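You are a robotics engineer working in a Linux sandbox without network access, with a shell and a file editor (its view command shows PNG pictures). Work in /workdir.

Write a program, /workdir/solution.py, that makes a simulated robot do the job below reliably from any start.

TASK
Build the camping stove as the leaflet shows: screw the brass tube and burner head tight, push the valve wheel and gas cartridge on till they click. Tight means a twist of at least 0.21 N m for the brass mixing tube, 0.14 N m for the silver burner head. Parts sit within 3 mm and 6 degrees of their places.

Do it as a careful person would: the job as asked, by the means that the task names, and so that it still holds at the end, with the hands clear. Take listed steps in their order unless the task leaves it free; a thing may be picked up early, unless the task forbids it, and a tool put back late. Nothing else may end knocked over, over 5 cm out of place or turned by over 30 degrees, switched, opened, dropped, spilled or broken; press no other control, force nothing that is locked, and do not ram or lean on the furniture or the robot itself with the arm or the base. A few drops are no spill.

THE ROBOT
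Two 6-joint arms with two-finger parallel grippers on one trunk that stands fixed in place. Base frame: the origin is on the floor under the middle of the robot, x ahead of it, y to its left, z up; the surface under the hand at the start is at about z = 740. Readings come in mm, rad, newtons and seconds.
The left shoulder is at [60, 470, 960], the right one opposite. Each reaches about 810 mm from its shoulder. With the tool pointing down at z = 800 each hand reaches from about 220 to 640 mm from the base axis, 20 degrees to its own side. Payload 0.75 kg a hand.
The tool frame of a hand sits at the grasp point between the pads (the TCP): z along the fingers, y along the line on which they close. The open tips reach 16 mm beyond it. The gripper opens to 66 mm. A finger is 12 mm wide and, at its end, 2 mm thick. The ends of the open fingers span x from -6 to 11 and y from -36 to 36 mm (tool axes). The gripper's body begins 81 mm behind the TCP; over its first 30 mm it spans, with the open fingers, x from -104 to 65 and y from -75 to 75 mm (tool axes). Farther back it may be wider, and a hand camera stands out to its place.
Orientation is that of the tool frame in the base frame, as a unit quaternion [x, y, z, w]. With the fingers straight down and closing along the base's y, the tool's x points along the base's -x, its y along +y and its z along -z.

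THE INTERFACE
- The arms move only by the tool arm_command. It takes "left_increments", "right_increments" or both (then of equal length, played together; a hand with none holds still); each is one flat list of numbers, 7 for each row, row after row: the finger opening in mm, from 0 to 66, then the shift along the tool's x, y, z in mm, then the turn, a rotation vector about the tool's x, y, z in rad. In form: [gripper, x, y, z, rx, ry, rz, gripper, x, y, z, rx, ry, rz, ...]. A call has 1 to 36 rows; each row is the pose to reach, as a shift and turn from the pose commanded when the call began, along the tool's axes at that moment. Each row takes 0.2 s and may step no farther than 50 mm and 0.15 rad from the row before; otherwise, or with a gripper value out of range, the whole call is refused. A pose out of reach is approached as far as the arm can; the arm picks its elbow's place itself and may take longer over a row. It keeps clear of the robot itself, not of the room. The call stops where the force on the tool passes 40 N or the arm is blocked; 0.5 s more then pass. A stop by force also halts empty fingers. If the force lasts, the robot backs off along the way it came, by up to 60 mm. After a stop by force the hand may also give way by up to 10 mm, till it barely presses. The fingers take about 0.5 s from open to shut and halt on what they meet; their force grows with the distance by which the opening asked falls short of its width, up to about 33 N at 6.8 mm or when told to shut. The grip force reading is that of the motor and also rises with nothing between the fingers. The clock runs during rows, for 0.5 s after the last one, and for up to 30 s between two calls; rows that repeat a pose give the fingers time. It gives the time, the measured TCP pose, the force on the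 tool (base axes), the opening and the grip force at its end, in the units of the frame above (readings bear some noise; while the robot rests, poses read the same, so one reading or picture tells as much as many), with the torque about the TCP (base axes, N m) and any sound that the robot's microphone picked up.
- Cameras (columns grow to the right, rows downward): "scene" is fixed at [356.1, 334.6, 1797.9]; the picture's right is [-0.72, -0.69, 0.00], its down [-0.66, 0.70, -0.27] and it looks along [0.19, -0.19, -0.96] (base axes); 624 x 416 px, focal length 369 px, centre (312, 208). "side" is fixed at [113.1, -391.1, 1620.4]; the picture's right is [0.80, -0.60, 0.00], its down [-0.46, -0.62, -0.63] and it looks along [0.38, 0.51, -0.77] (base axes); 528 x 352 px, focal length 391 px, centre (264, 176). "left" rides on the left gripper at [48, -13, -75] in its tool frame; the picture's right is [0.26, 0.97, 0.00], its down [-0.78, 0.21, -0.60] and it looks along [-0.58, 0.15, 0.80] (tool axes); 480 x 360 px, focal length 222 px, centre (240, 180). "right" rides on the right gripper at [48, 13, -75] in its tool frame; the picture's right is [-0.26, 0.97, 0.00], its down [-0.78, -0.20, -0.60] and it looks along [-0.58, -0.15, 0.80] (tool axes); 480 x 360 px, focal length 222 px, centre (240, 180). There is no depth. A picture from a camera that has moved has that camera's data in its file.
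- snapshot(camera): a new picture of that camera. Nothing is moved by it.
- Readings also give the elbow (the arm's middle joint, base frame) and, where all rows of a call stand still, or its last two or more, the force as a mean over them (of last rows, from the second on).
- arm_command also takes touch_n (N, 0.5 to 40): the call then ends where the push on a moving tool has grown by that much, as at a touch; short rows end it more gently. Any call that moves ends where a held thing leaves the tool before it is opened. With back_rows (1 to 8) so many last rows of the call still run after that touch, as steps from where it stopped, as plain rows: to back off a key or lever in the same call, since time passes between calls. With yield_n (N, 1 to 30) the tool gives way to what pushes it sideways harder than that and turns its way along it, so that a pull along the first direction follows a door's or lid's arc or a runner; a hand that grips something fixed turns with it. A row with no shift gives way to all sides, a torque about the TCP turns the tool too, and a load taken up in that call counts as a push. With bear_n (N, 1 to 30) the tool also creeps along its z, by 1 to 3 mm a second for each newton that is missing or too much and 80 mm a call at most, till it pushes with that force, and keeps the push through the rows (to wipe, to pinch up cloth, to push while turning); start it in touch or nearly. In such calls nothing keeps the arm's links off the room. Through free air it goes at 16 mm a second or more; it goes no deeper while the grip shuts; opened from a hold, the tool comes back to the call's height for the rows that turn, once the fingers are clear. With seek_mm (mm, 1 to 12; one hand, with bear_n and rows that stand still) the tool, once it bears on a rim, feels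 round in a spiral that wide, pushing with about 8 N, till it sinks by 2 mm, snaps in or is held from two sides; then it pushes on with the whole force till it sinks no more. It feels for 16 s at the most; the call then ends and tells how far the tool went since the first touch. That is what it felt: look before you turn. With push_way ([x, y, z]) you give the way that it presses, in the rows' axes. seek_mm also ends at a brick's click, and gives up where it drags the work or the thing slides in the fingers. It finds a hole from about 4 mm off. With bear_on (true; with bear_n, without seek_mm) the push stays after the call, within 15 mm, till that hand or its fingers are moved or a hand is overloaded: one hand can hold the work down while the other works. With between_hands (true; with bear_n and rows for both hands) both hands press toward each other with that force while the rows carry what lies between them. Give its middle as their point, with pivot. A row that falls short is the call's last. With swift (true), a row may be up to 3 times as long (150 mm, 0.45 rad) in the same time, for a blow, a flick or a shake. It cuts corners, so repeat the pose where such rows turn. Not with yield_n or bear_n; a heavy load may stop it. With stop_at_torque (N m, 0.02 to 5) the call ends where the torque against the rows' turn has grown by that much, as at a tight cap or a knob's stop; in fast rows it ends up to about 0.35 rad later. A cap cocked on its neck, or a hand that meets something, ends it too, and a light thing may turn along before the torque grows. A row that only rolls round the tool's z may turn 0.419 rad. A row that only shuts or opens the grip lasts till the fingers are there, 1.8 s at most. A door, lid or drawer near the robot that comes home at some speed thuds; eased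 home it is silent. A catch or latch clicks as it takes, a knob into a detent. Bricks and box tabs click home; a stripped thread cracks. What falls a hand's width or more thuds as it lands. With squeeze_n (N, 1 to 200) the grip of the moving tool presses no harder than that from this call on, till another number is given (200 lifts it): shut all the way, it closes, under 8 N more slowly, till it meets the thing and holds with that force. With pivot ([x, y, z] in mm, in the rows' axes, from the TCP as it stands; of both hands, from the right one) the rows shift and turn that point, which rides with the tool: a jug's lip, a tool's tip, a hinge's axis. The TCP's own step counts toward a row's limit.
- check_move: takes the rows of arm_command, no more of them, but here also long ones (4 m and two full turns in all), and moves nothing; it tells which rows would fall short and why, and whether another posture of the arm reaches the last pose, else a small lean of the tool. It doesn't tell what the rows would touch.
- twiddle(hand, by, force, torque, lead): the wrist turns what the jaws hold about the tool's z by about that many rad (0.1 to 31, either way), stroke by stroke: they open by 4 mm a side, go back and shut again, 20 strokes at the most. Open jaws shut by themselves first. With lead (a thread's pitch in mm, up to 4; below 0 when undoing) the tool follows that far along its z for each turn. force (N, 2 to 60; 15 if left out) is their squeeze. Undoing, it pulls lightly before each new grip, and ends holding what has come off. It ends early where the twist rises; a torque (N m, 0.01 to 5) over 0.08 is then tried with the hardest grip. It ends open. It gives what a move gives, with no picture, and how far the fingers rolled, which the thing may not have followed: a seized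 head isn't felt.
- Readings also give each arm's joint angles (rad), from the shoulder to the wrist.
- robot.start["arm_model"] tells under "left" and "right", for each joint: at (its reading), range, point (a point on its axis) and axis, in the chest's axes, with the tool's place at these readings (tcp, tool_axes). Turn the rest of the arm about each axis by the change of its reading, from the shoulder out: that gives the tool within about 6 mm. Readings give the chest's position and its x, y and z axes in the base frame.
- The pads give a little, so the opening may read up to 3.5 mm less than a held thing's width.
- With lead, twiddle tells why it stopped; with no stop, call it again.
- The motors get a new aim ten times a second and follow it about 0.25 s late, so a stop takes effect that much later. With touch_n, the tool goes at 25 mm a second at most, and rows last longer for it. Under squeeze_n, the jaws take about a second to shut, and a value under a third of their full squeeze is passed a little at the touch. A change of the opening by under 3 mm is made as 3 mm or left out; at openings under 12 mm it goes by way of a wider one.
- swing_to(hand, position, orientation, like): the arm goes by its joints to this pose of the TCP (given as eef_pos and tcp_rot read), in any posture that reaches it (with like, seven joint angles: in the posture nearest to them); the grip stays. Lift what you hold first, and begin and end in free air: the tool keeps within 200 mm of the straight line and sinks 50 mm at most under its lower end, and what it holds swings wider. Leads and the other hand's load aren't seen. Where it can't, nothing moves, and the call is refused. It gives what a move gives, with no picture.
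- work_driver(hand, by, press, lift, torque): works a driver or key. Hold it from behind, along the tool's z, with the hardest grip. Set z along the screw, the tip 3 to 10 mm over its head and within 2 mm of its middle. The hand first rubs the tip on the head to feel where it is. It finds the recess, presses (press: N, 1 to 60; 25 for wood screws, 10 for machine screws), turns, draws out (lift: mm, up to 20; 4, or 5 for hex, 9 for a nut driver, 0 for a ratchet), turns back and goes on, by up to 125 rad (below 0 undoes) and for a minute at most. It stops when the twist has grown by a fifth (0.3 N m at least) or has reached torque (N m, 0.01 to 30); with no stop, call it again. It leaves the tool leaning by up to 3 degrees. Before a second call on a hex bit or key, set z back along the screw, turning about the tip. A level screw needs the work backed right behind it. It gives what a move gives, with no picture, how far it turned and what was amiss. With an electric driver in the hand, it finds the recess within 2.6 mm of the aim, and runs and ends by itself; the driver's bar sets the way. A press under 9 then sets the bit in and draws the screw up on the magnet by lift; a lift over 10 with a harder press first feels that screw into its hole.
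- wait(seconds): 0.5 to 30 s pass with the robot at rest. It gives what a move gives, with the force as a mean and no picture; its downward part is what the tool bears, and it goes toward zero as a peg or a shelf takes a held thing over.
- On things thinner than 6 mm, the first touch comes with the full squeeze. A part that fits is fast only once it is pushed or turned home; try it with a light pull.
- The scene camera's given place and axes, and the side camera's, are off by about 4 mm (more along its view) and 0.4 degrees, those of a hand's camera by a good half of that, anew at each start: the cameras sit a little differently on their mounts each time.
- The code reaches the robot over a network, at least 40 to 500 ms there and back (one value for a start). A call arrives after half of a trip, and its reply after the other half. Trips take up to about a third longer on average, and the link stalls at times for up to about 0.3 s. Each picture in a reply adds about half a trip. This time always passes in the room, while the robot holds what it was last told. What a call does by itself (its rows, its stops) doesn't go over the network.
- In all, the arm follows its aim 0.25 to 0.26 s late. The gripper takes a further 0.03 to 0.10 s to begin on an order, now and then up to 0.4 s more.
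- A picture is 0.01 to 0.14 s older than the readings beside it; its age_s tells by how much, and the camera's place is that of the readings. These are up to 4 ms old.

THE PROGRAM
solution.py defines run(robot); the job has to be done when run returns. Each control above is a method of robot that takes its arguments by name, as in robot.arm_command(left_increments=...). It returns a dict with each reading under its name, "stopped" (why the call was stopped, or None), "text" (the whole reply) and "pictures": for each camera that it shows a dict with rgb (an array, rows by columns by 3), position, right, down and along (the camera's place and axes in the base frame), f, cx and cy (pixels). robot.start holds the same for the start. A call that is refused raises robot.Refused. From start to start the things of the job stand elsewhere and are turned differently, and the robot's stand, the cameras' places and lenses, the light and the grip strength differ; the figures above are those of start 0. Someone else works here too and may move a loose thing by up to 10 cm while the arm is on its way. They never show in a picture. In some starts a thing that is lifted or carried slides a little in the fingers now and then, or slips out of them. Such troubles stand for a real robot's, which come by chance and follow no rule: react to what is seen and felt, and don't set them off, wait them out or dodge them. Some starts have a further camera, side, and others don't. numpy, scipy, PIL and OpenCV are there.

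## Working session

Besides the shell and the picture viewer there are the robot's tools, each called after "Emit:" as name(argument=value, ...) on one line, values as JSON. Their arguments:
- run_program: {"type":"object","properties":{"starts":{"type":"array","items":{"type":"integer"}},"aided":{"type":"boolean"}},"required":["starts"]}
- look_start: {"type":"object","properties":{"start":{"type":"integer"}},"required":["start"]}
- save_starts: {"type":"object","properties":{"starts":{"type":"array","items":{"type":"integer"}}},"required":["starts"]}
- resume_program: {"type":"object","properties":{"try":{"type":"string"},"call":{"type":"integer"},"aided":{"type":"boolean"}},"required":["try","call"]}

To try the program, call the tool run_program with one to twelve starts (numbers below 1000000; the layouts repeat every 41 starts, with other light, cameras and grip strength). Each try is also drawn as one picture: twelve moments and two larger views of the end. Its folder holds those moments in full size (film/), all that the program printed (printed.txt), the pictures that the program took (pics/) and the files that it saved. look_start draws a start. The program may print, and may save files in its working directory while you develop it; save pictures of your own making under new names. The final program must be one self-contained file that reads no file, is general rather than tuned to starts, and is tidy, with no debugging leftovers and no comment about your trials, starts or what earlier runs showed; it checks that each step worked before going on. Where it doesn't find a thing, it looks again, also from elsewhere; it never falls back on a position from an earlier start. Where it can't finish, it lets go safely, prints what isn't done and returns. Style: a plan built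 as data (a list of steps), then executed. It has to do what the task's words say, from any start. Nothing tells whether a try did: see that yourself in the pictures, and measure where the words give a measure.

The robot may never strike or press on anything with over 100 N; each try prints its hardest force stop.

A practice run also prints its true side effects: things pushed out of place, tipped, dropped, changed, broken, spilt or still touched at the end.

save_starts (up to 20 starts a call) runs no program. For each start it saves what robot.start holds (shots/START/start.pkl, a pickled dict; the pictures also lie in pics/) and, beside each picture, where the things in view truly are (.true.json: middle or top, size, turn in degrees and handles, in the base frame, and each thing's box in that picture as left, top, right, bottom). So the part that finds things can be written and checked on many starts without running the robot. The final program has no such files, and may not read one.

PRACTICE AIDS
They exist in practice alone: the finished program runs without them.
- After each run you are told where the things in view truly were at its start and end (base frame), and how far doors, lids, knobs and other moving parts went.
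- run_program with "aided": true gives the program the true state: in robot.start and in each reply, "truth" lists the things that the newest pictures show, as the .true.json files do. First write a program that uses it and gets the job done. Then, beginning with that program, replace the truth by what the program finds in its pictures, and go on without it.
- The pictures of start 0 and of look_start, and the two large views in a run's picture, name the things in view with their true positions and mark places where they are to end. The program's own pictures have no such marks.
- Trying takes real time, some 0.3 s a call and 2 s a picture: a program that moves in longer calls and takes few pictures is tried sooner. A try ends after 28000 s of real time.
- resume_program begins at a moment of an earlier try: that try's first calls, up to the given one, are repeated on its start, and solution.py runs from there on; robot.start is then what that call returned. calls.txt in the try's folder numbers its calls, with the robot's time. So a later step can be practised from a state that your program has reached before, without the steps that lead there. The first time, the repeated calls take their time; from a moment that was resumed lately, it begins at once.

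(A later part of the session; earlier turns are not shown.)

```bash
cd /workdir; ls; wc -l src/*; cat mk.sh; ls runs
```

```text
ba.py
ba_body.py
ba_dish.py
ba_finger.py
ba_plate.py
dev.py
dv.py
mk.sh
mock.py
mont.py
old
ortho.py
pics
runs
shots
solution.py
src
start0
summ.py
t.py
t2.py
t3.py
t4.py
t5.py
t6.py
t7.py
t8.py
t9.py
v
  220 src/a_geom.py
  164 src/b_vis.py
   68 src/c_kin.py
  119 src/d_things.py
    6 src/e10.py
   18 src/e11.py
   15 src/e12.py
   13 src/e13.py
   54 src/e2.py
   35 src/e3.py
   31 src/e4.py
   27 src/e5.py
   41 src/e6.py
   10 src/e7.py
   11 src/e8.py
   15 src/e9.py
  207 src/e_arm.py
   41 src/explib.py
  176 src/f_bench.py
  185 src/g_grasp.py
  313 src/h_skill.py
   49 src/i_plan.py
   75 src/x_dev.py
   49 src/x_exp.py
 1942 total
#!/bin/bash
cd /workdir; cat src/a_geom.py src/b_vis.py src/c_kin.py src/d_things.py src/e_arm.py src/f_bench.py $(ls src/[g-k]_*.py 2>/dev/null) src/x_dev.py src/$1.py > solution.py; python -c "exec(open('solution.py').read())"
003_start15
004_start15
005_start18
005_start37
006_start15
007_start15
008_start15
009_start25
010_start25
011_start25
012_start25
013_start15
014_start15
015_start15
016_start15
017_start15
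018_start15
019_start15
020_start15
021_start15
022_start15
023_start15
024_start15
025_start15
026_start15
027_start15
028_start15
```

```bash
cd /workdir; cat src/a_geom.py src/b_vis.py src/c_kin.py
```

```text
import itertools
from functools import cached_property, lru_cache

import cv2
import numpy as np
from scipy.linalg import block_diag
from scipy.spatial import ConvexHull
from scipy.spatial.transform import Rotation

# ---------------------------------------------------------------- poses (4 x 4, mm and rad)
EX, EY, EZ = np.eye(3)
DEG = np.pi / 180


def unit(v):
    return np.asarray(v, float) / np.linalg.norm(v)


def rot(v):
    """Rotation matrix of a rotation vector."""
    return cv2.Rodrigues(np.asarray(v, float))[0]


def rotvec(R):
    return Rotation.from_matrix(R[:3, :3]).as_rotvec()


def pose(p=(0, 0, 0), R=None):
    T = np.eye(4)
    T[:3, 3] = p
    if R is not None:
        T[:3, :3] = R
    return T


def shift(x=0.0, y=0.0, z=0.0):
    return pose((x, y, z))


def turn(axis, angle):
    return pose(R=rot(np.asarray(axis) * angle))


def nudge(x):
    """Pose of a shift x[:3] and a rotation vector x[3:6]."""
    return pose(x[:3], rot(x[3:6]))


def gap(A, B):
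    """Shift and rotation vector that lead from A to B, in the axes of A."""
    D = inv(A) @ B
    return np.r_[D[:3, 3], rotvec(D)]


def inv(T):
    return pose(-T[:3, :3].T @ T[:3, 3], T[:3, :3].T)


def put(T, points):
    return np.asarray(points, float) @ T[:3, :3].T + T[:3, 3]


def wrap(a, period=2 * np.pi):
    return (a + period / 2) % period - period / 2


def ring(radius, n, z=0.0, phase=0.0):
    a = phase + np.arange(n) * 2 * np.pi / n
    return np.c_[radius * np.cos(a), radius * np.sin(a), np.full(n, z)]


def oblong(x, y, z):
    """Corners of a level rectangle with half sides x and y."""
    return np.array([[x, y, z], [-x, y, z], [-x, -y, z], [x, -y, z]], float)


# ---------------------------------------------------------------- shapes
class Shape:
    """A rigid form: edges and round sides that show, and convex blocks that hide and collide."""

    def __init__(self, step=2.5):
        self.step = step
        self.edges = np.zeros((0, 2, 3))
        self.cones = []
        self.blocks = []
        self.skin = np.zeros((0, 3))

    def _points(self, points, tangents):
        self.edges = np.concatenate([self.edges, np.stack([points, tangents], 1)])
        return self

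    def line(self, a, b):
        a, b = np.asarray(a, float), np.asarray(b, float)
        n = max(1, int(np.linalg.norm(b - a) / self.step + 0.137))
        t = (np.arange(n)[:, None] + 0.75) / (n + 0.5)
        return self._points(a + t * (b - a), np.tile(unit(b - a), (n, 1)))

    def loop(self, corners):
        for a, b in zip(corners, np.roll(corners, -1, 0)):
            self.line(a, b)
        return self

    def circle(self, radius, z):
        n = max(10, int(2 * np.pi * radius / self.step + 0.137))
        return self._points(ring(radius, n, z), ring(1, n, 0, np.pi / 2))

    def block(self, *corners):
        corners = np.vstack(corners)
        hull = ConvexHull(corners)
        middle = corners.mean(0)
        radius = np.linalg.norm(corners - middle, axis=1).max()
        self.blocks.append((np.unique(hull.equations.round(4), axis=0), middle, radius))
        skin, step = [self.skin, corners], max(3.0, radius / 10)
        for face, (ends, others) in enumerate(zip(hull.simplices, hull.neighbors)):
            for k, other in enumerate(others):
                if other > face and hull.equations[face, :3] @ hull.equations[other, :3] < 0.9999:
                    a, b = corners[np.delete(ends, k)]
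                    skin.append(np.linspace(a, b, int(np.linalg.norm(b - a) / step) + 2)[1:-1])
        self.skin = np.vstack(skin)
        return self

    def prism(self, top, foot, foot_edges=True):
        self.loop(top).block(top, foot)
        for a, b in zip(top, foot):
            self.line(a, b)
        return self.loop(foot) if foot_edges else self

    def box(self, x, y, z, foot_edges=True):
        """A box between the given pairs of bounds."""
        flat = np.array([[x[1], y[1]], [x[0], y[1]], [x[0], y[0]], [x[1], y[0]]], float)
        return self.prism(np.c_[flat, [z[1]] * 4], np.c_[flat, [z[0]] * 4], foot_edges)

    def rounded_box(self, x, y, z, r):
        """A box with rounded edges, which show only where they are its outline."""
        low, high = np.array([x, y, z], float).T + [[r], [-r]]
        inner = np.array([[a, b, c] for a in (low[0], high[0]) for b in (low[1], high[1]) for c in (low[2], high[2])])
        for i, j in [(i, i + k) for k in (1, 2, 4) for i in range(8) if not i & k]:
            self.cones.append((inner[i], r, inner[j], r))
        return self.block(*[inner + r * np.sign(inner - inner.mean(0)) * d for d in np.eye(3)])

    def cone(self, r0, z0, r1, z1, rims=(True, True), solid=True):
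        """A round piece about z, with its two rims as edges."""
        self.cones.append((np.array([0, 0, z0], float), r0, np.array([0, 0, z1], float), r1))
        for r, z, shown in ((r0, z0, rims[0]), (r1, z1, rims[1])):
            if shown:
                self.circle(r, z)
        n = 16 if max(r0, r1) < 25 else 32
        return self.block(ring(r0, n, z0), ring(r1, n, z1)) if solid else self

    def add(self, other, T=np.eye(4), edges=True):
        R = T[:3, :3]
        if edges:
            self._points(put(T, other.edges[:, 0]), other.edges[:, 1] @ R.T)
            self.cones += [(put(T, a), ra, put(T, b), rb) for a, ra, b, rb in other.cones]
        for planes, middle, radius in other.blocks:
            n = planes[:, :3] @ R.T
            self.blocks.append((np.c_[n, planes[:, 3] - n @ T[:3, 3]], put(T, middle), radius))
        self.skin = np.vstack([self.skin, put(T, other.skin)])
        return self

    def outline(self, eye):
        """Edge points and tangents, with the outlines of the round sides as seen from eye."""
        extra = Shape(self.step)
        for a, ra, b, rb in self.cones:
            height = np.linalg.norm(b - a)
            axis = (b - a) / height
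            along = (eye - a) @ axis
            out = eye - a - along * axis
            c = (ra + (rb - ra) * along / height) / max(np.linalg.norm(out), 1e-6)
            if abs(c) < 0.98:
                for sign in (1, -1):
                    d = c * unit(out) + sign * np.sqrt(1 - c * c) * np.cross(axis, unit(out))
                    extra.line(a + ra * d, b + rb * d)
        both = np.concatenate([self.edges, extra.edges])
        return both[:, 0], both[:, 1]

    def hides(self, eye, points, grow=-0.15):
        """Which of the points lie behind or in a block, grown by so many mm, as seen from eye."""
        hidden = np.zeros(len(points), bool)
        rays = points - eye
        lengths = np.linalg.norm(rays, axis=1)
        for planes, middle, radius in self.blocks:
            radius += 2 * abs(grow)
            along = rays @ (middle - eye) / lengths
            near = np.flatnonzero(~hidden & ((middle - eye) @ (middle - eye) - along ** 2 < radius ** 2))
            if not len(near):
                continue
            start = planes[:, :3] @ eye + planes[:, 3] - grow
            slope = rays[near] @ planes[:, :3].T
            slope[np.abs(slope) < 1e-9] = 1e-9
            t = -start / slope
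            enter = np.where(slope < 0, t, 0).max(1).clip(0)
            hidden[near] = enter < np.where(slope > 0, t, 1).min(1).clip(None, 1)
        return hidden

    def distance(self, points, limit):
        """How far the nearest of the points is from the blocks, up to limit; negative inside."""
        for planes, middle, radius in self.blocks:
            near = points[((points - middle) ** 2).sum(1) < (radius + max(limit, 0)) ** 2]
            if len(near):
                limit = min(limit, (near @ planes[:, :3].T + planes[:, 3]).max(1).min())
        return limit

    @cached_property
    def ball(self):
        """Middle and radius of a sphere round the blocks."""
        middle = (self.skin.min(0) + self.skin.max(0)) / 2
        return middle, np.linalg.norm(self.skin - middle, axis=1).max()


def apart(a, A, b, B, limit):
    """The distance between the shapes a and b in the poses A and B, up to limit."""
    if np.linalg.norm(put(A, a.ball[0]) - put(B, b.ball[0])) > a.ball[1] + b.ball[1] + limit:
        return limit
    for one, other, T in ((a, b, inv(B) @ A), (b, a, inv(A) @ B)):
        points = put(T, one.skin)
        points = points[((points - other.ball[0]) ** 2).sum(1) < (other.ball[1] + max(limit, 0)) ** 2]
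        if len(points):
            limit = other.distance(points, limit)
    return limit


# ---------------------------------------------------------------- pictures
class Picture:
    """A camera picture with the means to find edges in it. Camera axes: right, down, along."""

    def __init__(self, shot):
        self.rgb = np.asarray(shot["rgb"])[..., :3]
        self.f = float(shot["f"])
        self.centre = np.array([shot["cx"] - 0.5, shot["cy"] - 0.5])
        axes = np.array([shot["right"], shot["down"], shot["along"]], float).T
        self.given = pose(shot["position"], Rotation.from_matrix(axes).as_matrix())
        self.size = np.array(self.rgb.shape[1::-1])
        self.smooth = cv2.GaussianBlur(self.rgb.astype(np.float32), (0, 0), 0.6)
        grey = self.rgb.mean(2).astype(np.float32)
        self.grain = float(np.median(np.abs(cv2.Laplacian(grey, cv2.CV_32F)))) / 3
        self._maps = {}

    def project(self, points):
        return self.centre + self.f * points[..., :2] / np.maximum(points[..., 2:], 1.0)

    def ray(self, pixel):
        return np.r_[(np.asarray(pixel) - self.centre) / self.f, 1.0]

    def sample(self, pixels, image=None):
        pixels = pixels.astype(np.float32)
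        image = self.smooth if image is None else image
        return cv2.remap(image, pixels[..., 0], pixels[..., 1], cv2.INTER_LINEAR,
                         borderMode=cv2.BORDER_REPLICATE)

    def faint(self, brightness):
        """The change per pixel that is half way to a clear edge."""
        return 1.0 + 0.7 * self.grain + 0.035 * brightness

    def edge_maps(self, blur):
        """Edge evidence for 8 directions of the edge's normal, spread over blur pixels."""
        if blur not in self._maps:
            gx, gy = (cv2.Sobel(self.smooth, cv2.CV_32F, dx, 1 - dx) / 8 for dx in (1, 0))
            xx, xy, yy = (gx * gx).mean(2), (gx * gy).mean(2), (gy * gy).mean(2)
            angle = 0.5 * np.arctan2(2 * xy, xx - yy)
            power = xx + yy
            power /= power + (1.5 * self.faint(self.smooth.mean(2))) ** 2
            maps = []
            for k in range(8):
                m = (power * np.cos(angle - k * np.pi / 8) ** 8).astype(np.float32)
                m = cv2.GaussianBlur(m, (0, 0), blur) - cv2.GaussianBlur(m, (0, 0), 3 * blur + 3)
                maps.append(m)
            self._maps[blur] = np.array(maps)
        return self._maps[blur]

    def edges_across(self, pixels, normals, reach):
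        """Offsets and strengths (0 to 1) of the edges along each normal; strength 0 where none."""
        offsets = np.arange(-reach - 1, reach + 1.01, 0.5)
        tangents = normals[:, ::-1] * [1, -1]
        base = pixels[:, None] + offsets[:, None] * normals[:, None]
        profile = sum(self.sample(base + t * tangents[:, None]) for t in (-1.6, -0.8, 0, 0.8, 1.6)) / 5
        change = np.sqrt(((profile[:, 2:] - profile[:, :-2]) ** 2).mean(2))
        a, b, c = change[:, :-2], change[:, 1:-1], change[:, 2:]
        peak = (b > a) & (b >= c)
        where = offsets[2:-2] + 0.25 * (c - a) / np.maximum(2 * b - a - c, 1e-6) * peak
        strength = b ** 2 / (b ** 2 + self.faint(profile[:, 2:-2].mean(2)) ** 2)
        nearby = cv2.dilate(b, np.ones((1, 11), np.uint8))
        return where, strength * peak * (b / np.maximum(nearby, 1e-6))


class Fit:
    """Fits a shape to the edges in a picture.

    The shape's pose in the camera is T @ nudge(x), where x is expected near zero with the
    covariance prior. screens lists what may hide it, as (shape, pose in the camera, margin).
    """

    def __init__(self, picture, shape, T, prior, screens=()):
        self.picture, self.shape, self.start, self.screens = picture, shape, T, screens
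        self.prior = self.cov = prior
        self.stiffness = np.linalg.inv(prior)
        self.x = np.zeros(6)
        self.support, self.count = 0.0, 0

    @property
    def T(self):
        return self.start @ nudge(self.x)

    @property
    def surprise(self):
        """How many standard deviations the result lies from what was expected."""
        return np.sqrt(self.x @ self.stiffness @ self.x)

    def visible(self):
        """The edge points in view, with their tangents."""
        picture, T = self.picture, self.T
        eye = inv(T)[:3, 3]
        points, tangents = self.shape.outline(eye)
        local = put(T, points)
        pixels = picture.project(local)
        keep = (local[:, 2] > 25) & (pixels > 4).all(1) & (pixels < picture.size - 5).all(1)
        keep &= np.abs((tangents @ T[:3, :3].T * local).sum(1)) < 0.97 * np.linalg.norm(local, axis=1)
        # Far edges are thinned to about one point in two pixels.
        density = np.minimum(1, self.shape.step * picture.f / local[keep, 2] / 2)
        keep[keep] = np.diff(np.floor(np.r_[0, np.cumsum(density)])) > 0
        keep[keep] = ~self.shape.hides(eye, points[keep])
        for other, S, margin in self.screens:
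            back = inv(S)
            keep[keep] = ~other.hides(back[:3, 3], put(back, local[keep]), margin)
        self.count = int(keep.sum())
        return points[keep], tangents[keep]

    def linear(self, points, tangents):
        """The points' pixels, the normals of their edges, and how the pixels move with x."""
        project, T = self.picture.project, self.T
        pixels = project(put(T, points))
        along = project(put(T, points + 0.01 * tangents)) - pixels
        normals = along[:, ::-1] * [1, -1] / np.maximum(np.linalg.norm(along, axis=1)[:, None], 1e-9)
        slopes = [project(put(self.start @ nudge(self.x + d), points)) - pixels for d in 1e-5 * np.eye(6)]
        return pixels, normals, np.stack(slopes, -1) / 1e-5

    def search(self, tries=600):
        """Random search over the prior, from coarse to fine, for the most edge evidence."""
        rng = np.random.default_rng(1)
        spread, size = self.prior, self.picture.size
        for blur in (10, 6, 3, 1.5):
            pixels, normals, slopes = self.linear(*self.visible())
            if self.count < 8:
                break
            if np.median(np.einsum("nij,jk,nik->n", slopes, self.prior, slopes)) < (0.7 * blur) ** 2:
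                continue
            pick = rng.permutation(len(pixels))[:300]
            bins = np.round(np.arctan2(normals[pick, 1], normals[pick, 0]) * 8 / np.pi).astype(int) % 8
            origin = self.x
            for _ in range(4):
                trial = rng.multivariate_normal(self.x, spread, tries, method="eigh")
                trial[0] = self.x
                at = np.rint(pixels[pick, :, None] + slopes[pick] @ (trial - origin).T).astype(int)
                u, v = at[:, 0].clip(0, size[0] - 1), at[:, 1].clip(0, size[1] - 1)
                score = self.picture.edge_maps(blur)[bins[:, None], v, u].sum(0) * blur / 2
                score -= 0.02 * np.einsum("ni,ij,nj->n", trial, self.stiffness, trial)
                best = trial[np.argsort(-score)[:tries // 16]]
                self.x = best[0]
                away = best - self.x
                spread = 0.8 * away.T @ away / len(best) + 0.2 * spread
            spread = spread + 0.01 * self.prior
        return self

    def refine(self, widths=(2, 1.4, 1, 0.7, 0.7)):
        """Robust least squares on the nearest edges, in ever narrower bands."""
        for n, width in enumerate(widths):
            if n % 2 == 0:
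                seen = self.visible()
            if self.count < 8:
                self.x, self.cov, self.support = np.zeros(6), self.prior, 0.0
                break
            pixels, normals, slopes = self.linear(*seen)
            where, strength = self.picture.edges_across(pixels, normals, np.ceil(2.5 * width + 1))
            J, step = np.einsum("ni,nij->nj", normals, slopes), np.zeros(6)
            for _ in range(4):
                like = (strength * np.exp(-0.5 * ((where - (J @ step)[:, None]) / width) ** 2)) ** 2
                total = like.sum(1) + 1e-9
                share = total / (total + 0.1)
                weight = share * 0.3 / width ** 2
                self.cov = np.linalg.inv(self.stiffness + J.T @ (weight[:, None] * J))
                step = self.cov @ (J.T @ (weight * (like * where).sum(1) / total) - self.stiffness @ self.x)
            self.x = self.x + step
            self.support = share.mean()
        return self


# ---------------------------------------------------------------- kinematics
class Chain:
    """One arm: waist, shoulder, elbow, forearm roll, wrist bend, wrist roll."""

    USED = [0, 1, 3, 4, 5, 6]
    CRANK = 0.196  # the upper arm leans forward by this at a reading of zero

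    def __init__(self, start, side):
        model = start["arm_model"][side]
        points = np.array(model["point"])
        self.shoulder = np.array(start["chest position"]).round() + points[1]
        self.upper = np.linalg.norm(points[3] - points[1])
        self.fore = np.linalg.norm(points[5] - points[3])
        self.hand = np.linalg.norm(model["tcp"] - points[5])
        mirror = np.sign(model["axis"][0][2])
        self.signs = np.array([mirror, 1, 1, mirror, 1, mirror])
        self.low, self.high = np.array(model["range"])[self.USED].T

    def frames(self, q):
        """The frames of the six joints (each turned by its joint) and of the tool."""
        a = q * self.signs
        steps = [(self.shoulder, EZ), ((0, 0, 0), EY),
                 (self.upper * np.array([np.sin(self.CRANK), 0, np.cos(self.CRANK)]), EY),
                 ((0, 0, self.fore), EZ), ((0, 0, 0), EY), ((0, 0, 0), EZ)]
        T, out = np.eye(4), []
        for (offset, axis), angle in zip(steps, a):
            T = T @ pose(offset, rot(axis * angle))
            out.append(T)
        return out + [T @ shift(z=self.hand)]

    def tool(self, q):
        return self.frames(q)[-1]

    def jacobian(self, q):
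        """Shift of the TCP and turn of the tool (base axes) for each joint."""
        frames = self.frames(q)
        axes = np.array([F[:3, k] * s for F, k, s in zip(frames, (2, 1, 1, 2, 1, 2), self.signs)])
        levers = frames[-1][:3, 3] - np.array([F[:3, 3] for F in frames[:6]])
        return np.vstack([np.cross(axes, levers).T, axes.T])

    def torques(self, q):
        """The torques of the arm's own weight on shoulder and elbow (N m)."""
        frames = self.frames(q)
        reach = np.array([(put(frames[k], (0, 0, z)) - self.shoulder) @ frames[0][:3, 0]
                          for k, z in ((1, 150), (2, 100), (5, 70), (2, 0))])
        return 0.0095 * np.array([reach[:3].sum(), reach[1:3].sum() - 2 * reach[3]])

    def stretch(self, T):
        """Distance from the shoulder to the wrist."""
        return np.linalg.norm(T[:3, 3] - self.hand * T[:3, 2] - self.shoulder)

    def solve(self, T, near=None):
        """Joint angles for a tool pose, elbow up; a pose too far away gives a straight arm."""
        w = T[:3, 3] - self.hand * T[:3, 2] - self.shoulder
        d = np.linalg.norm(w)
        bend = np.arccos(np.clip((d * d - self.upper ** 2 - self.fore ** 2) / (2 * self.upper * self.fore), -1, 1))
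        lean = np.arccos(w[2] / d) - np.arctan2(self.fore * np.sin(bend), self.upper + self.fore * np.cos(bend))
        waist = np.arctan2(w[1], w[0])
        M = (rot(EZ * waist) @ rot(EY * (lean + bend))).T @ T[:3, :3]
        wrist = [np.arctan2(M[1, 2], M[0, 2]), np.arccos(np.clip(M[2, 2], -1, 1)), np.arctan2(M[2, 1], -M[2, 0])]
        q = np.r_[waist, lean - self.CRANK, bend + self.CRANK, wrist] * self.signs
        if near is not None:
            if abs(wrap(q[3] - near[3])) > np.pi / 2:
                q[3:] = q[3] + np.pi, -q[4], q[5] + np.pi
            q = near + wrap(q - near)
        return q
```

```bash
cd /workdir; cat src/d_things.py src/e_arm.py
```

```text
# ---------------------------------------------------------------- the things (mm)
# The board's frame has its origin on the board under the stove's boss; the racks lie toward +y.
def spun(*profile, rims=None, step=1.5):
    """A round shape from (radius, height) pairs; rims tells which of them show as edges."""
    shape = Shape(step)
    rims = rims or [1] * len(profile)
    for k, ((r0, z0), (r1, z1)) in enumerate(zip(profile, profile[1:])):
        if z1 > z0:
            shape.cone(r0, z0, r1, z1, (False, False))
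    for (r, z), shown in zip(profile, rims):
        if shown:
            shape.circle(r, z)
    return shape


def plate(outline, half, pieces):
    """A flat part in the x-z plane, made of convex pieces of its outline."""
    shape = Shape(2.0)
    front, back = (np.insert(np.array(outline, float), 1, y, axis=1) for y in (half, -half))
    for piece in pieces:
        shape.block(front[piece], back[piece])
    for a, b in zip(front, back):
        shape.line(a, b)
    return shape.loop(front).loop(back)


def socket(T, half, mouth, floor):
    """A socket of the dish, whose mouth has the pose T."""
    top = put(T, oblong(*half, 0))
    foot = top - np.outer((top[:, 2] - floor) / T[2, 2], T[:3, 2])
    return Shape(2.0).prism(top, foot).loop(put(T, oblong(*mouth, 0)))


PETAL_RACKS = [shift(50, 125 + 40 * k) for k in range(6)]
ARM_RACKS = [shift(-95, 190 + 50 * k) for k in range(3)]
PETAL_MOUTHS = [turn(EZ, (30 + 60 * k) * DEG) @ shift(53.45, 0, 13.9) @ turn(EY, 17 * DEG) @ turn(EZ, np.pi / 2)
                for k in range(6)]
ARM_MOUTHS = [turn(EZ, 120 * k * DEG) @ shift(39.6, 0, 14.55) for k in range(3)]


def board_shape():
    shape = Shape(2.5).add(Shape(6).box((-165, 165), (-500, 380), (-15, 0), False))
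    shape.loop(oblong(66.7, 66.7, 12.45)).loop(oblong(66.7, 66.7, 0)).loop(oblong(56.5, 56.5, 12.45))
    wall = Shape().block(*[oblong(66.7, 5.1, z) + [0, 61.6, 0] for z in (0, 12.45)])
    for k in range(4):
        shape.add(wall, turn(EZ, k * np.pi / 2))
    for x in (93, 137):
        shape.block(*[oblong(3, 55.5, z) + [x, -245, 0] for z in (0, 6)])
    for racks, x, y, z in ((PETAL_RACKS, 14.56, 6.44, 10.36), (ARM_RACKS, 13.66, 7.0, 11.3)):
        for T in racks:
            shape.add(Shape().box((-x, x), (-y, y), (0, z)), T)
    return shape


def body_shape():
    shape = Shape(2.5).rounded_box((-54, 54), (-54, 54), (0, 38.44), 3.85)
    shape.prism(ring(19.26, 3, 49.2, np.pi / 2), ring(19.26, 3, 38.44, np.pi / 2))
    shape.add(spun((3.67, 49.2), (3.67, 62.7)))
    shape.rounded_box((-13.7, 13.7), (-70, -51), (17.5, 37.1), 1.2)
    shape.rounded_box((-16.8, 16.8), (-107.7, -67.4), (15.6, 52.4), 1.2)
    shape.add(spun((2.9, 52.4), (2.9, 62.5)), shift(y=-94.1))
    return shape.add(spun((22.2, 107.7), (22.2, 120.9), step=2.5), shift(z=33.3) @ turn(EX, np.pi / 2))


def dish_shape():
    """+x points to a corner of the three-cornered hole."""
    shape = spun((64, 0), (64, 3.53), (27.07, 3.53), (27.07, 12), step=2.0).loop(ring(22.7, 3, 12))
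    for T in ARM_MOUTHS:
        shape.add(socket(T, (11.9, 4.88), (9.9, 2.87), 3.53))
    for T in PETAL_MOUTHS:
        shape.add(socket(T, (12.45, 4.38), (10.54, 2.33), 3.53))
    return shape


def petal_shape():
    half = [(9, 0), (9, 11.94), (19.93, 11.94), (29.52, 39.8), (21.93, 53.58), (14.65, 58.08)]
    return plate(half + [(-x, z) for x, z in half[::-1]], 1.0, [[0, 1, 10, 11], list(range(2, 10))])


def pot_arm_shape():
    """+x points to the long end."""
    outline = [(-7.93, 0), (7.93, 0), (7.93, 54.6), (33.9, 60.5), (33.9, 68.4), (-12.9, 68.4),
               (-12.9, 54.6), (-7.93, 54.6)]
    return plate(outline, 1.5, [[0, 1, 2, 7], [2, 3, 4, 5, 6]])


BOARD, BODY, DISH, PETAL, POT_ARM = board_shape(), body_shape(), dish_shape(), petal_shape(), pot_arm_shape()
TUBE = spun((16, 0), (16, 2.66), (9.8, 2.66), (9.8, 26), (5.4, 26), (5.4, 35))
HEAD = spun((21.1, 0.3), (21.1, 10.8), (12, 13.3), rims=[1, 1, 0])
WHEEL = spun((12.5, 0), (12.5, 14.45), (10.7, 16.85))
CARTRIDGE = spun((16.6, 0), (16.6, 8.6), (26, 13.6), (32, 20.6), (32.5, 29.6), (32.5, 184.6),
                 rims=[1, 1, 0, 0, 1, 1], step=3.0)
TABLE = Shape().block(*[oblong(500, 900, z) for z in (-15, -60)])
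LEAFLET = Shape().block(oblong(100, 330, -15) + [275, 0, 0], oblong(50, 330, 280) + [345, 0, 0])


@lru_cache(None)
def finger_shape(opening):
    """Both fingers, in the tool's frame."""
    shape = Shape()
    tip = [(x, y, 17) for x in (-2.5, 9) for y in (0, 2)]
    root = [(-26, 5, -48), (18, 4, -35), (-22, 25, -38), (16, 25, -36), (-26, 25, -75), (20, 25, -75), (-26, 6, -75)]
    knuckle = [(x, y, z) for x, z in ((16, -33), (27, -44), (27, -60), (16, -75)) for y in (4, 25)]
    for side in (1, -1):
        for corners in (tip + root, knuckle):
            shape.block((np.array(corners) + [0, opening / 2, 0]) * [1, side, 1])
    return shape


@lru_cache(None)
def hand_shape(opening):
    """The fingers with the rail, motors and cameras behind them."""
    shape = Shape().add(finger_shape(opening))
    for xs, y, zs in (((-26, 18), 76, (-72, -100)), ((-42, 24), 26, (-100, -215)),
                      ((-107, -40), 25, (-95, -140)), ((18, 65), 27, (-69, -96))):
        shape.block([(x, side * y, z) for x in xs for side in (1, -1) for z in zs])
    return shape


# ---------------------------------------------------------------- one arm
class Arm:
    """An arm that learns how its readings err and how far its joints lag behind their commands.

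    error holds the joints' offsets (6), their give under the arm's weight (2), the shift of the
    board (3), the camera's seat (6), and what is left in the present posture (6).
    """

    LASTING = np.r_[[0.015, 0.02, 0.02, 0.03, 0.035, 0.03], 0.002, 0.004, 6, 6, 4, 1.3, 1.0, 2.5, [0.003] * 3]
    PASSING = np.r_[[0.35] * 3, [0.002] * 3]
    BANDS = np.array([2.7, 14, 5.5, 2.5, 4.5, 3.5]) * 1e-3  # friction holds a joint within these
    SCATTER = np.array([1.1, 1.8, 2.3, 2.2, 3.2, 2.0]) * 1e-3  # and this is how evenly it lands
    STIFFNESS = np.array([80, 265, 227, 10, 37, 10.4])  # N m for each rad by which a joint is held back

    def __init__(self, robot, side):
        self.robot, self.side, self.reply = robot, side, robot.start
        self.chain = Chain(robot.start, side)
        self.aim = self.q = self.read()
        self.mount = inv(self.chain.tool(self.q)) @ Picture(robot.start["pictures"][side]).given
        self.board = np.eye(4)
        self.opening = 66.0
        self.held = None
        self.heard = ""
        self.forget()
        self.lag = np.c_[np.zeros(6), self.BANDS]
        self.lag_cov = np.array([np.diag([0.007, 0.25 * band]) ** 2 for band in self.BANDS])
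        self.way = np.zeros(6)

    def forget(self):
        self.error = np.zeros(23)
        self.cov = np.diag(np.r_[self.LASTING, self.PASSING] ** 2)

    def reading(self, name):
        return np.array(self.reply[f"{self.side}_{name}"])

    def read(self):
        """The joint angles, refined by the more finely given position."""
        q = self.reading("joint angles")[Chain.USED]
        J, miss = self.chain.jacobian(q)[:3], self.reading("eef_pos") - self.chain.tool(q)[:3, 3]
        return q + J.T @ np.linalg.solve(J @ J.T + 1e4 * np.eye(3), miss)

    # Where the hand truly is, in the board's frame.
    def offsets(self, q, error):
        return error[:6] + np.r_[0, error[6:8] * self.chain.torques(q), 0, 0, 0]

    def tool(self, q=None, error=None):
        q, error = self.q if q is None else q, self.error if error is None else error
        T = self.chain.tool(q + self.offsets(q, error))
        return inv(self.board) @ shift(*error[8:11]) @ T @ nudge(error[17:])

    def seat(self, error=None):
        return self.mount @ nudge((self.error if error is None else error)[11:17])

    def camera(self, error=None):
        return self.tool(error=error) @ self.seat(error)

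    def solve(self, T, near=None):
        """The readings at which the tool has the pose T, or None where the arm can't take it."""
        goal = shift(*-self.error[8:11]) @ self.board @ T @ inv(nudge(self.error[17:]))
        if self.chain.stretch(goal) > 603:
            return None
        q = self.chain.solve(goal, near)
        q = q - self.offsets(q, self.error)
        inside = (q > self.chain.low + 0.04).all() and (q < self.chain.high - 0.04).all()
        return q if inside and abs(q[4]) > 0.12 else None

    def expect(self):
        """How the board, as the camera sees it, shifts with the errors."""
        here = self.camera()
        steps = 1e-5 * np.eye(23)
        return np.array([gap(inv(here), inv(self.camera(self.error + d))) for d in steps]).T / 1e-5

    def learn(self, fit, J):
        gain = self.cov @ J.T @ fit.stiffness
        self.error = self.error + gain @ fit.x
        self.cov = self.cov - gain @ (fit.prior - fit.cov) @ gain.T

    # Moving.
    def note(self, reply):
        """Takes in new readings."""
        self.reply, before = reply, self.q
        self.q = self.read()
        self.heard += str(reply.get("heard") or "")
        keep = np.r_[np.ones(17), np.full(6, np.exp(-np.abs(self.q - before).sum()))]
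        self.error = self.error * keep
        self.cov = self.cov * np.outer(keep, keep) + np.diag((1 - keep ** 2) * np.r_[self.LASTING, self.PASSING] ** 2)

    def send(self, aims, **options):
        """Commands these joint angles, one row each; tells why the robot stopped, if it did."""
        for first in range(0, len(aims), 20):
            part, origin = aims[first:first + 20], self.chain.tool(self.aim)
            rows = [float(v) for q in part for v in (self.opening, *gap(origin, self.chain.tool(q)))]
            self.note(self.robot.arm_command(**{f"{self.side}_increments": rows}, **options))
            self.aim = part[-1]
            if self.reply["stopped"]:
                self.aim, self.way = self.q, np.zeros(6)
                self.lag_cov[:, 0, 0] += 0.005 ** 2
                return self.reply["stopped"]
        return None

    def follow(self, path, pace=1.0, rest=1, free=True, **options):
        """Goes through these readings. Each joint's command leads by the lag that is expected."""
        path = np.array([self.q, *path])
        poses = [self.chain.tool(q) for q in path]
        steps = np.array([gap(A, B) for A, B in zip(poses, poses[1:])])
        reach = np.abs(np.diff(path, axis=0))
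        cost = np.maximum(np.linalg.norm(steps[:, :3], axis=1) / 30, np.linalg.norm(steps[:, 3:], axis=1) / 0.11)
        cost = np.maximum(cost, np.maximum(reach[:, :3].sum(1) / 0.07, reach[:, 3:].sum(1) / 0.13))
        clock = np.r_[0, np.cumsum(cost / pace)]
        ticks = [clock[-1]]
        for step in np.minimum(1, 0.2 * 1.6 ** np.minimum(np.arange(999), 9)):
            if ticks[0] - step <= 0:
                break
            ticks.insert(0, ticks[0] - step)
        aims, aim, at, moved = [], self.aim, self.q, np.zeros(6, bool)
        for t in ticks:
            q = np.array([np.interp(t, clock, column) for column in path.T])
            go = np.abs(q - at) > 0.0008
            go |= moved & ((q - at) * self.way > 0)
            self.way = np.where(go, np.sign(q - at), self.way)
            new = np.where(go, q + self.lag[:, 0] + self.way * self.lag[:, 1], aim)
            aims += self.between(aim, new)
            aim, at, moved = new, np.where(go, q, at), moved | go
        travel = reach.sum(0)
        stopped = self.send(aims + [aim] * rest, **options)
        if free and not stopped:
            for j in np.flatnonzero(moved):
                h, P = np.array([1, self.way[j]]), self.lag_cov[j]
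                P += np.diag([0.003 ** 2 * min(travel.sum(), 2) + 0.0004 ** 2, (0.03 * self.BANDS[j]) ** 2])
                gain = P @ h / (h @ P @ h + (self.SCATTER[j] + 0.01 * min(travel[j], 0.1)) ** 2)
                self.lag[j] += gain * (aim[j] - self.q[j] - h @ self.lag[j])
                P -= np.outer(gain, h @ P)
        return stopped

    def between(self, a, b):
        """Rows from a to b that are short enough."""
        step = gap(self.chain.tool(a), self.chain.tool(b))
        n = int(max(np.linalg.norm(step[:3]) / 47, np.linalg.norm(step[3:]) / 0.14)) + 1
        return [a + (b - a) * (k + 1) / n for k in range(n)]

    def line(self, T, start=None):
        """The readings along a straight way of the tool to T, and whether the arm gets all the way."""
        q = self.q if start is None else start
        A = self.tool(q)
        step = gap(A, T)
        n = int(max(np.linalg.norm(step[:3]) / 8, np.linalg.norm(step[3:]) / 0.05)) + 1
        path = []
        for k in range(n):
            q = self.solve(A @ nudge(step * (k + 1) / n), q)
            if q is None:
                break
            path.append(q)
        return path, len(path) == n

    def glide(self, T, partly=False, **options):
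        """Moves the tool straight to T, or, if partly will do, as far as it gets."""
        path, whole = self.line(T)
        if not (whole or partly):
            raise Trouble(f"the {self.side} hand can't reach that far")
        return self.follow(path, **options) if path else None

    def relax(self):
        """Commands the posture that the arm has come to, so that it no longer presses."""
        aim = self.q + self.lag[:, 0]
        self.send(list(np.linspace(self.aim, aim, int(np.abs(aim - self.aim).max() / 0.03) + 2)[1:]))
        self.way = np.zeros(6)

    def bear(self, q, force, point):
        """Commands the joints so far beyond the posture q that a point of the tool exerts this force."""
        J, lever = self.chain.jacobian(q), self.chain.tool(q)[:3, :3] @ point
        give = (J[:3].T @ force + J[3:].T @ np.cross(lever, force)) / 1000 / self.STIFFNESS
        aim = q + self.lag[:, 0] + give + give.clip(-self.lag[:, 1], self.lag[:, 1])
        rows = max(3, int(np.abs(aim - self.aim).max() / 0.015))
        return self.send([*np.linspace(self.aim, aim, rows + 1)[1:], aim, aim])

    def trim(self, goal, lead, slack):
        """The readings that best bring the frame lead (in the tool) to goal, and the present misfit.

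        Each joint that moves adds its scatter, so only those are used that are worth it.
        """
        here = self.tool() @ lead
        miss = gap(here, goal) / slack
        J = np.array([gap(here, self.tool(self.q + d) @ lead) / slack for d in 1e-5 * np.eye(6)]).T / 1e-5
        noise = (J ** 2).sum(0) * self.SCATTER ** 2
        best = miss @ miss, np.zeros(6)
        for used in itertools.product((0, 1), repeat=6):
            A = J * used
            step = np.linalg.solve(A.T @ A + np.eye(6) / 0.05 ** 2, A.T @ miss)
            cost = ((miss - J @ step) ** 2).sum() + 0.6 * noise @ used
            best = min(best, (cost, step), key=lambda pair: pair[0])
        return self.q + best[1], miss @ miss

    def settle(self, goal, lead=np.eye(4), slack=(0.7, 0.7, 0.9), tries=3):
        """Corrects the posture till the frame lead is within slack (mm, its own axes) of goal."""
        for _ in range(tries):
            q, misfit = self.trim(goal, lead, np.r_[slack, [0.015] * 3])
            if misfit < 2 or np.abs(q - self.q).max() < 0.0008:
                break
            self.follow([q])

    def grip(self, opening, **options):
        """Opens or shuts the fingers; gives the gap that they come to."""
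        self.opening = float(opening)
        self.send([self.aim] * 4, **options)
        return float(self.reading("finger_gap"))
```

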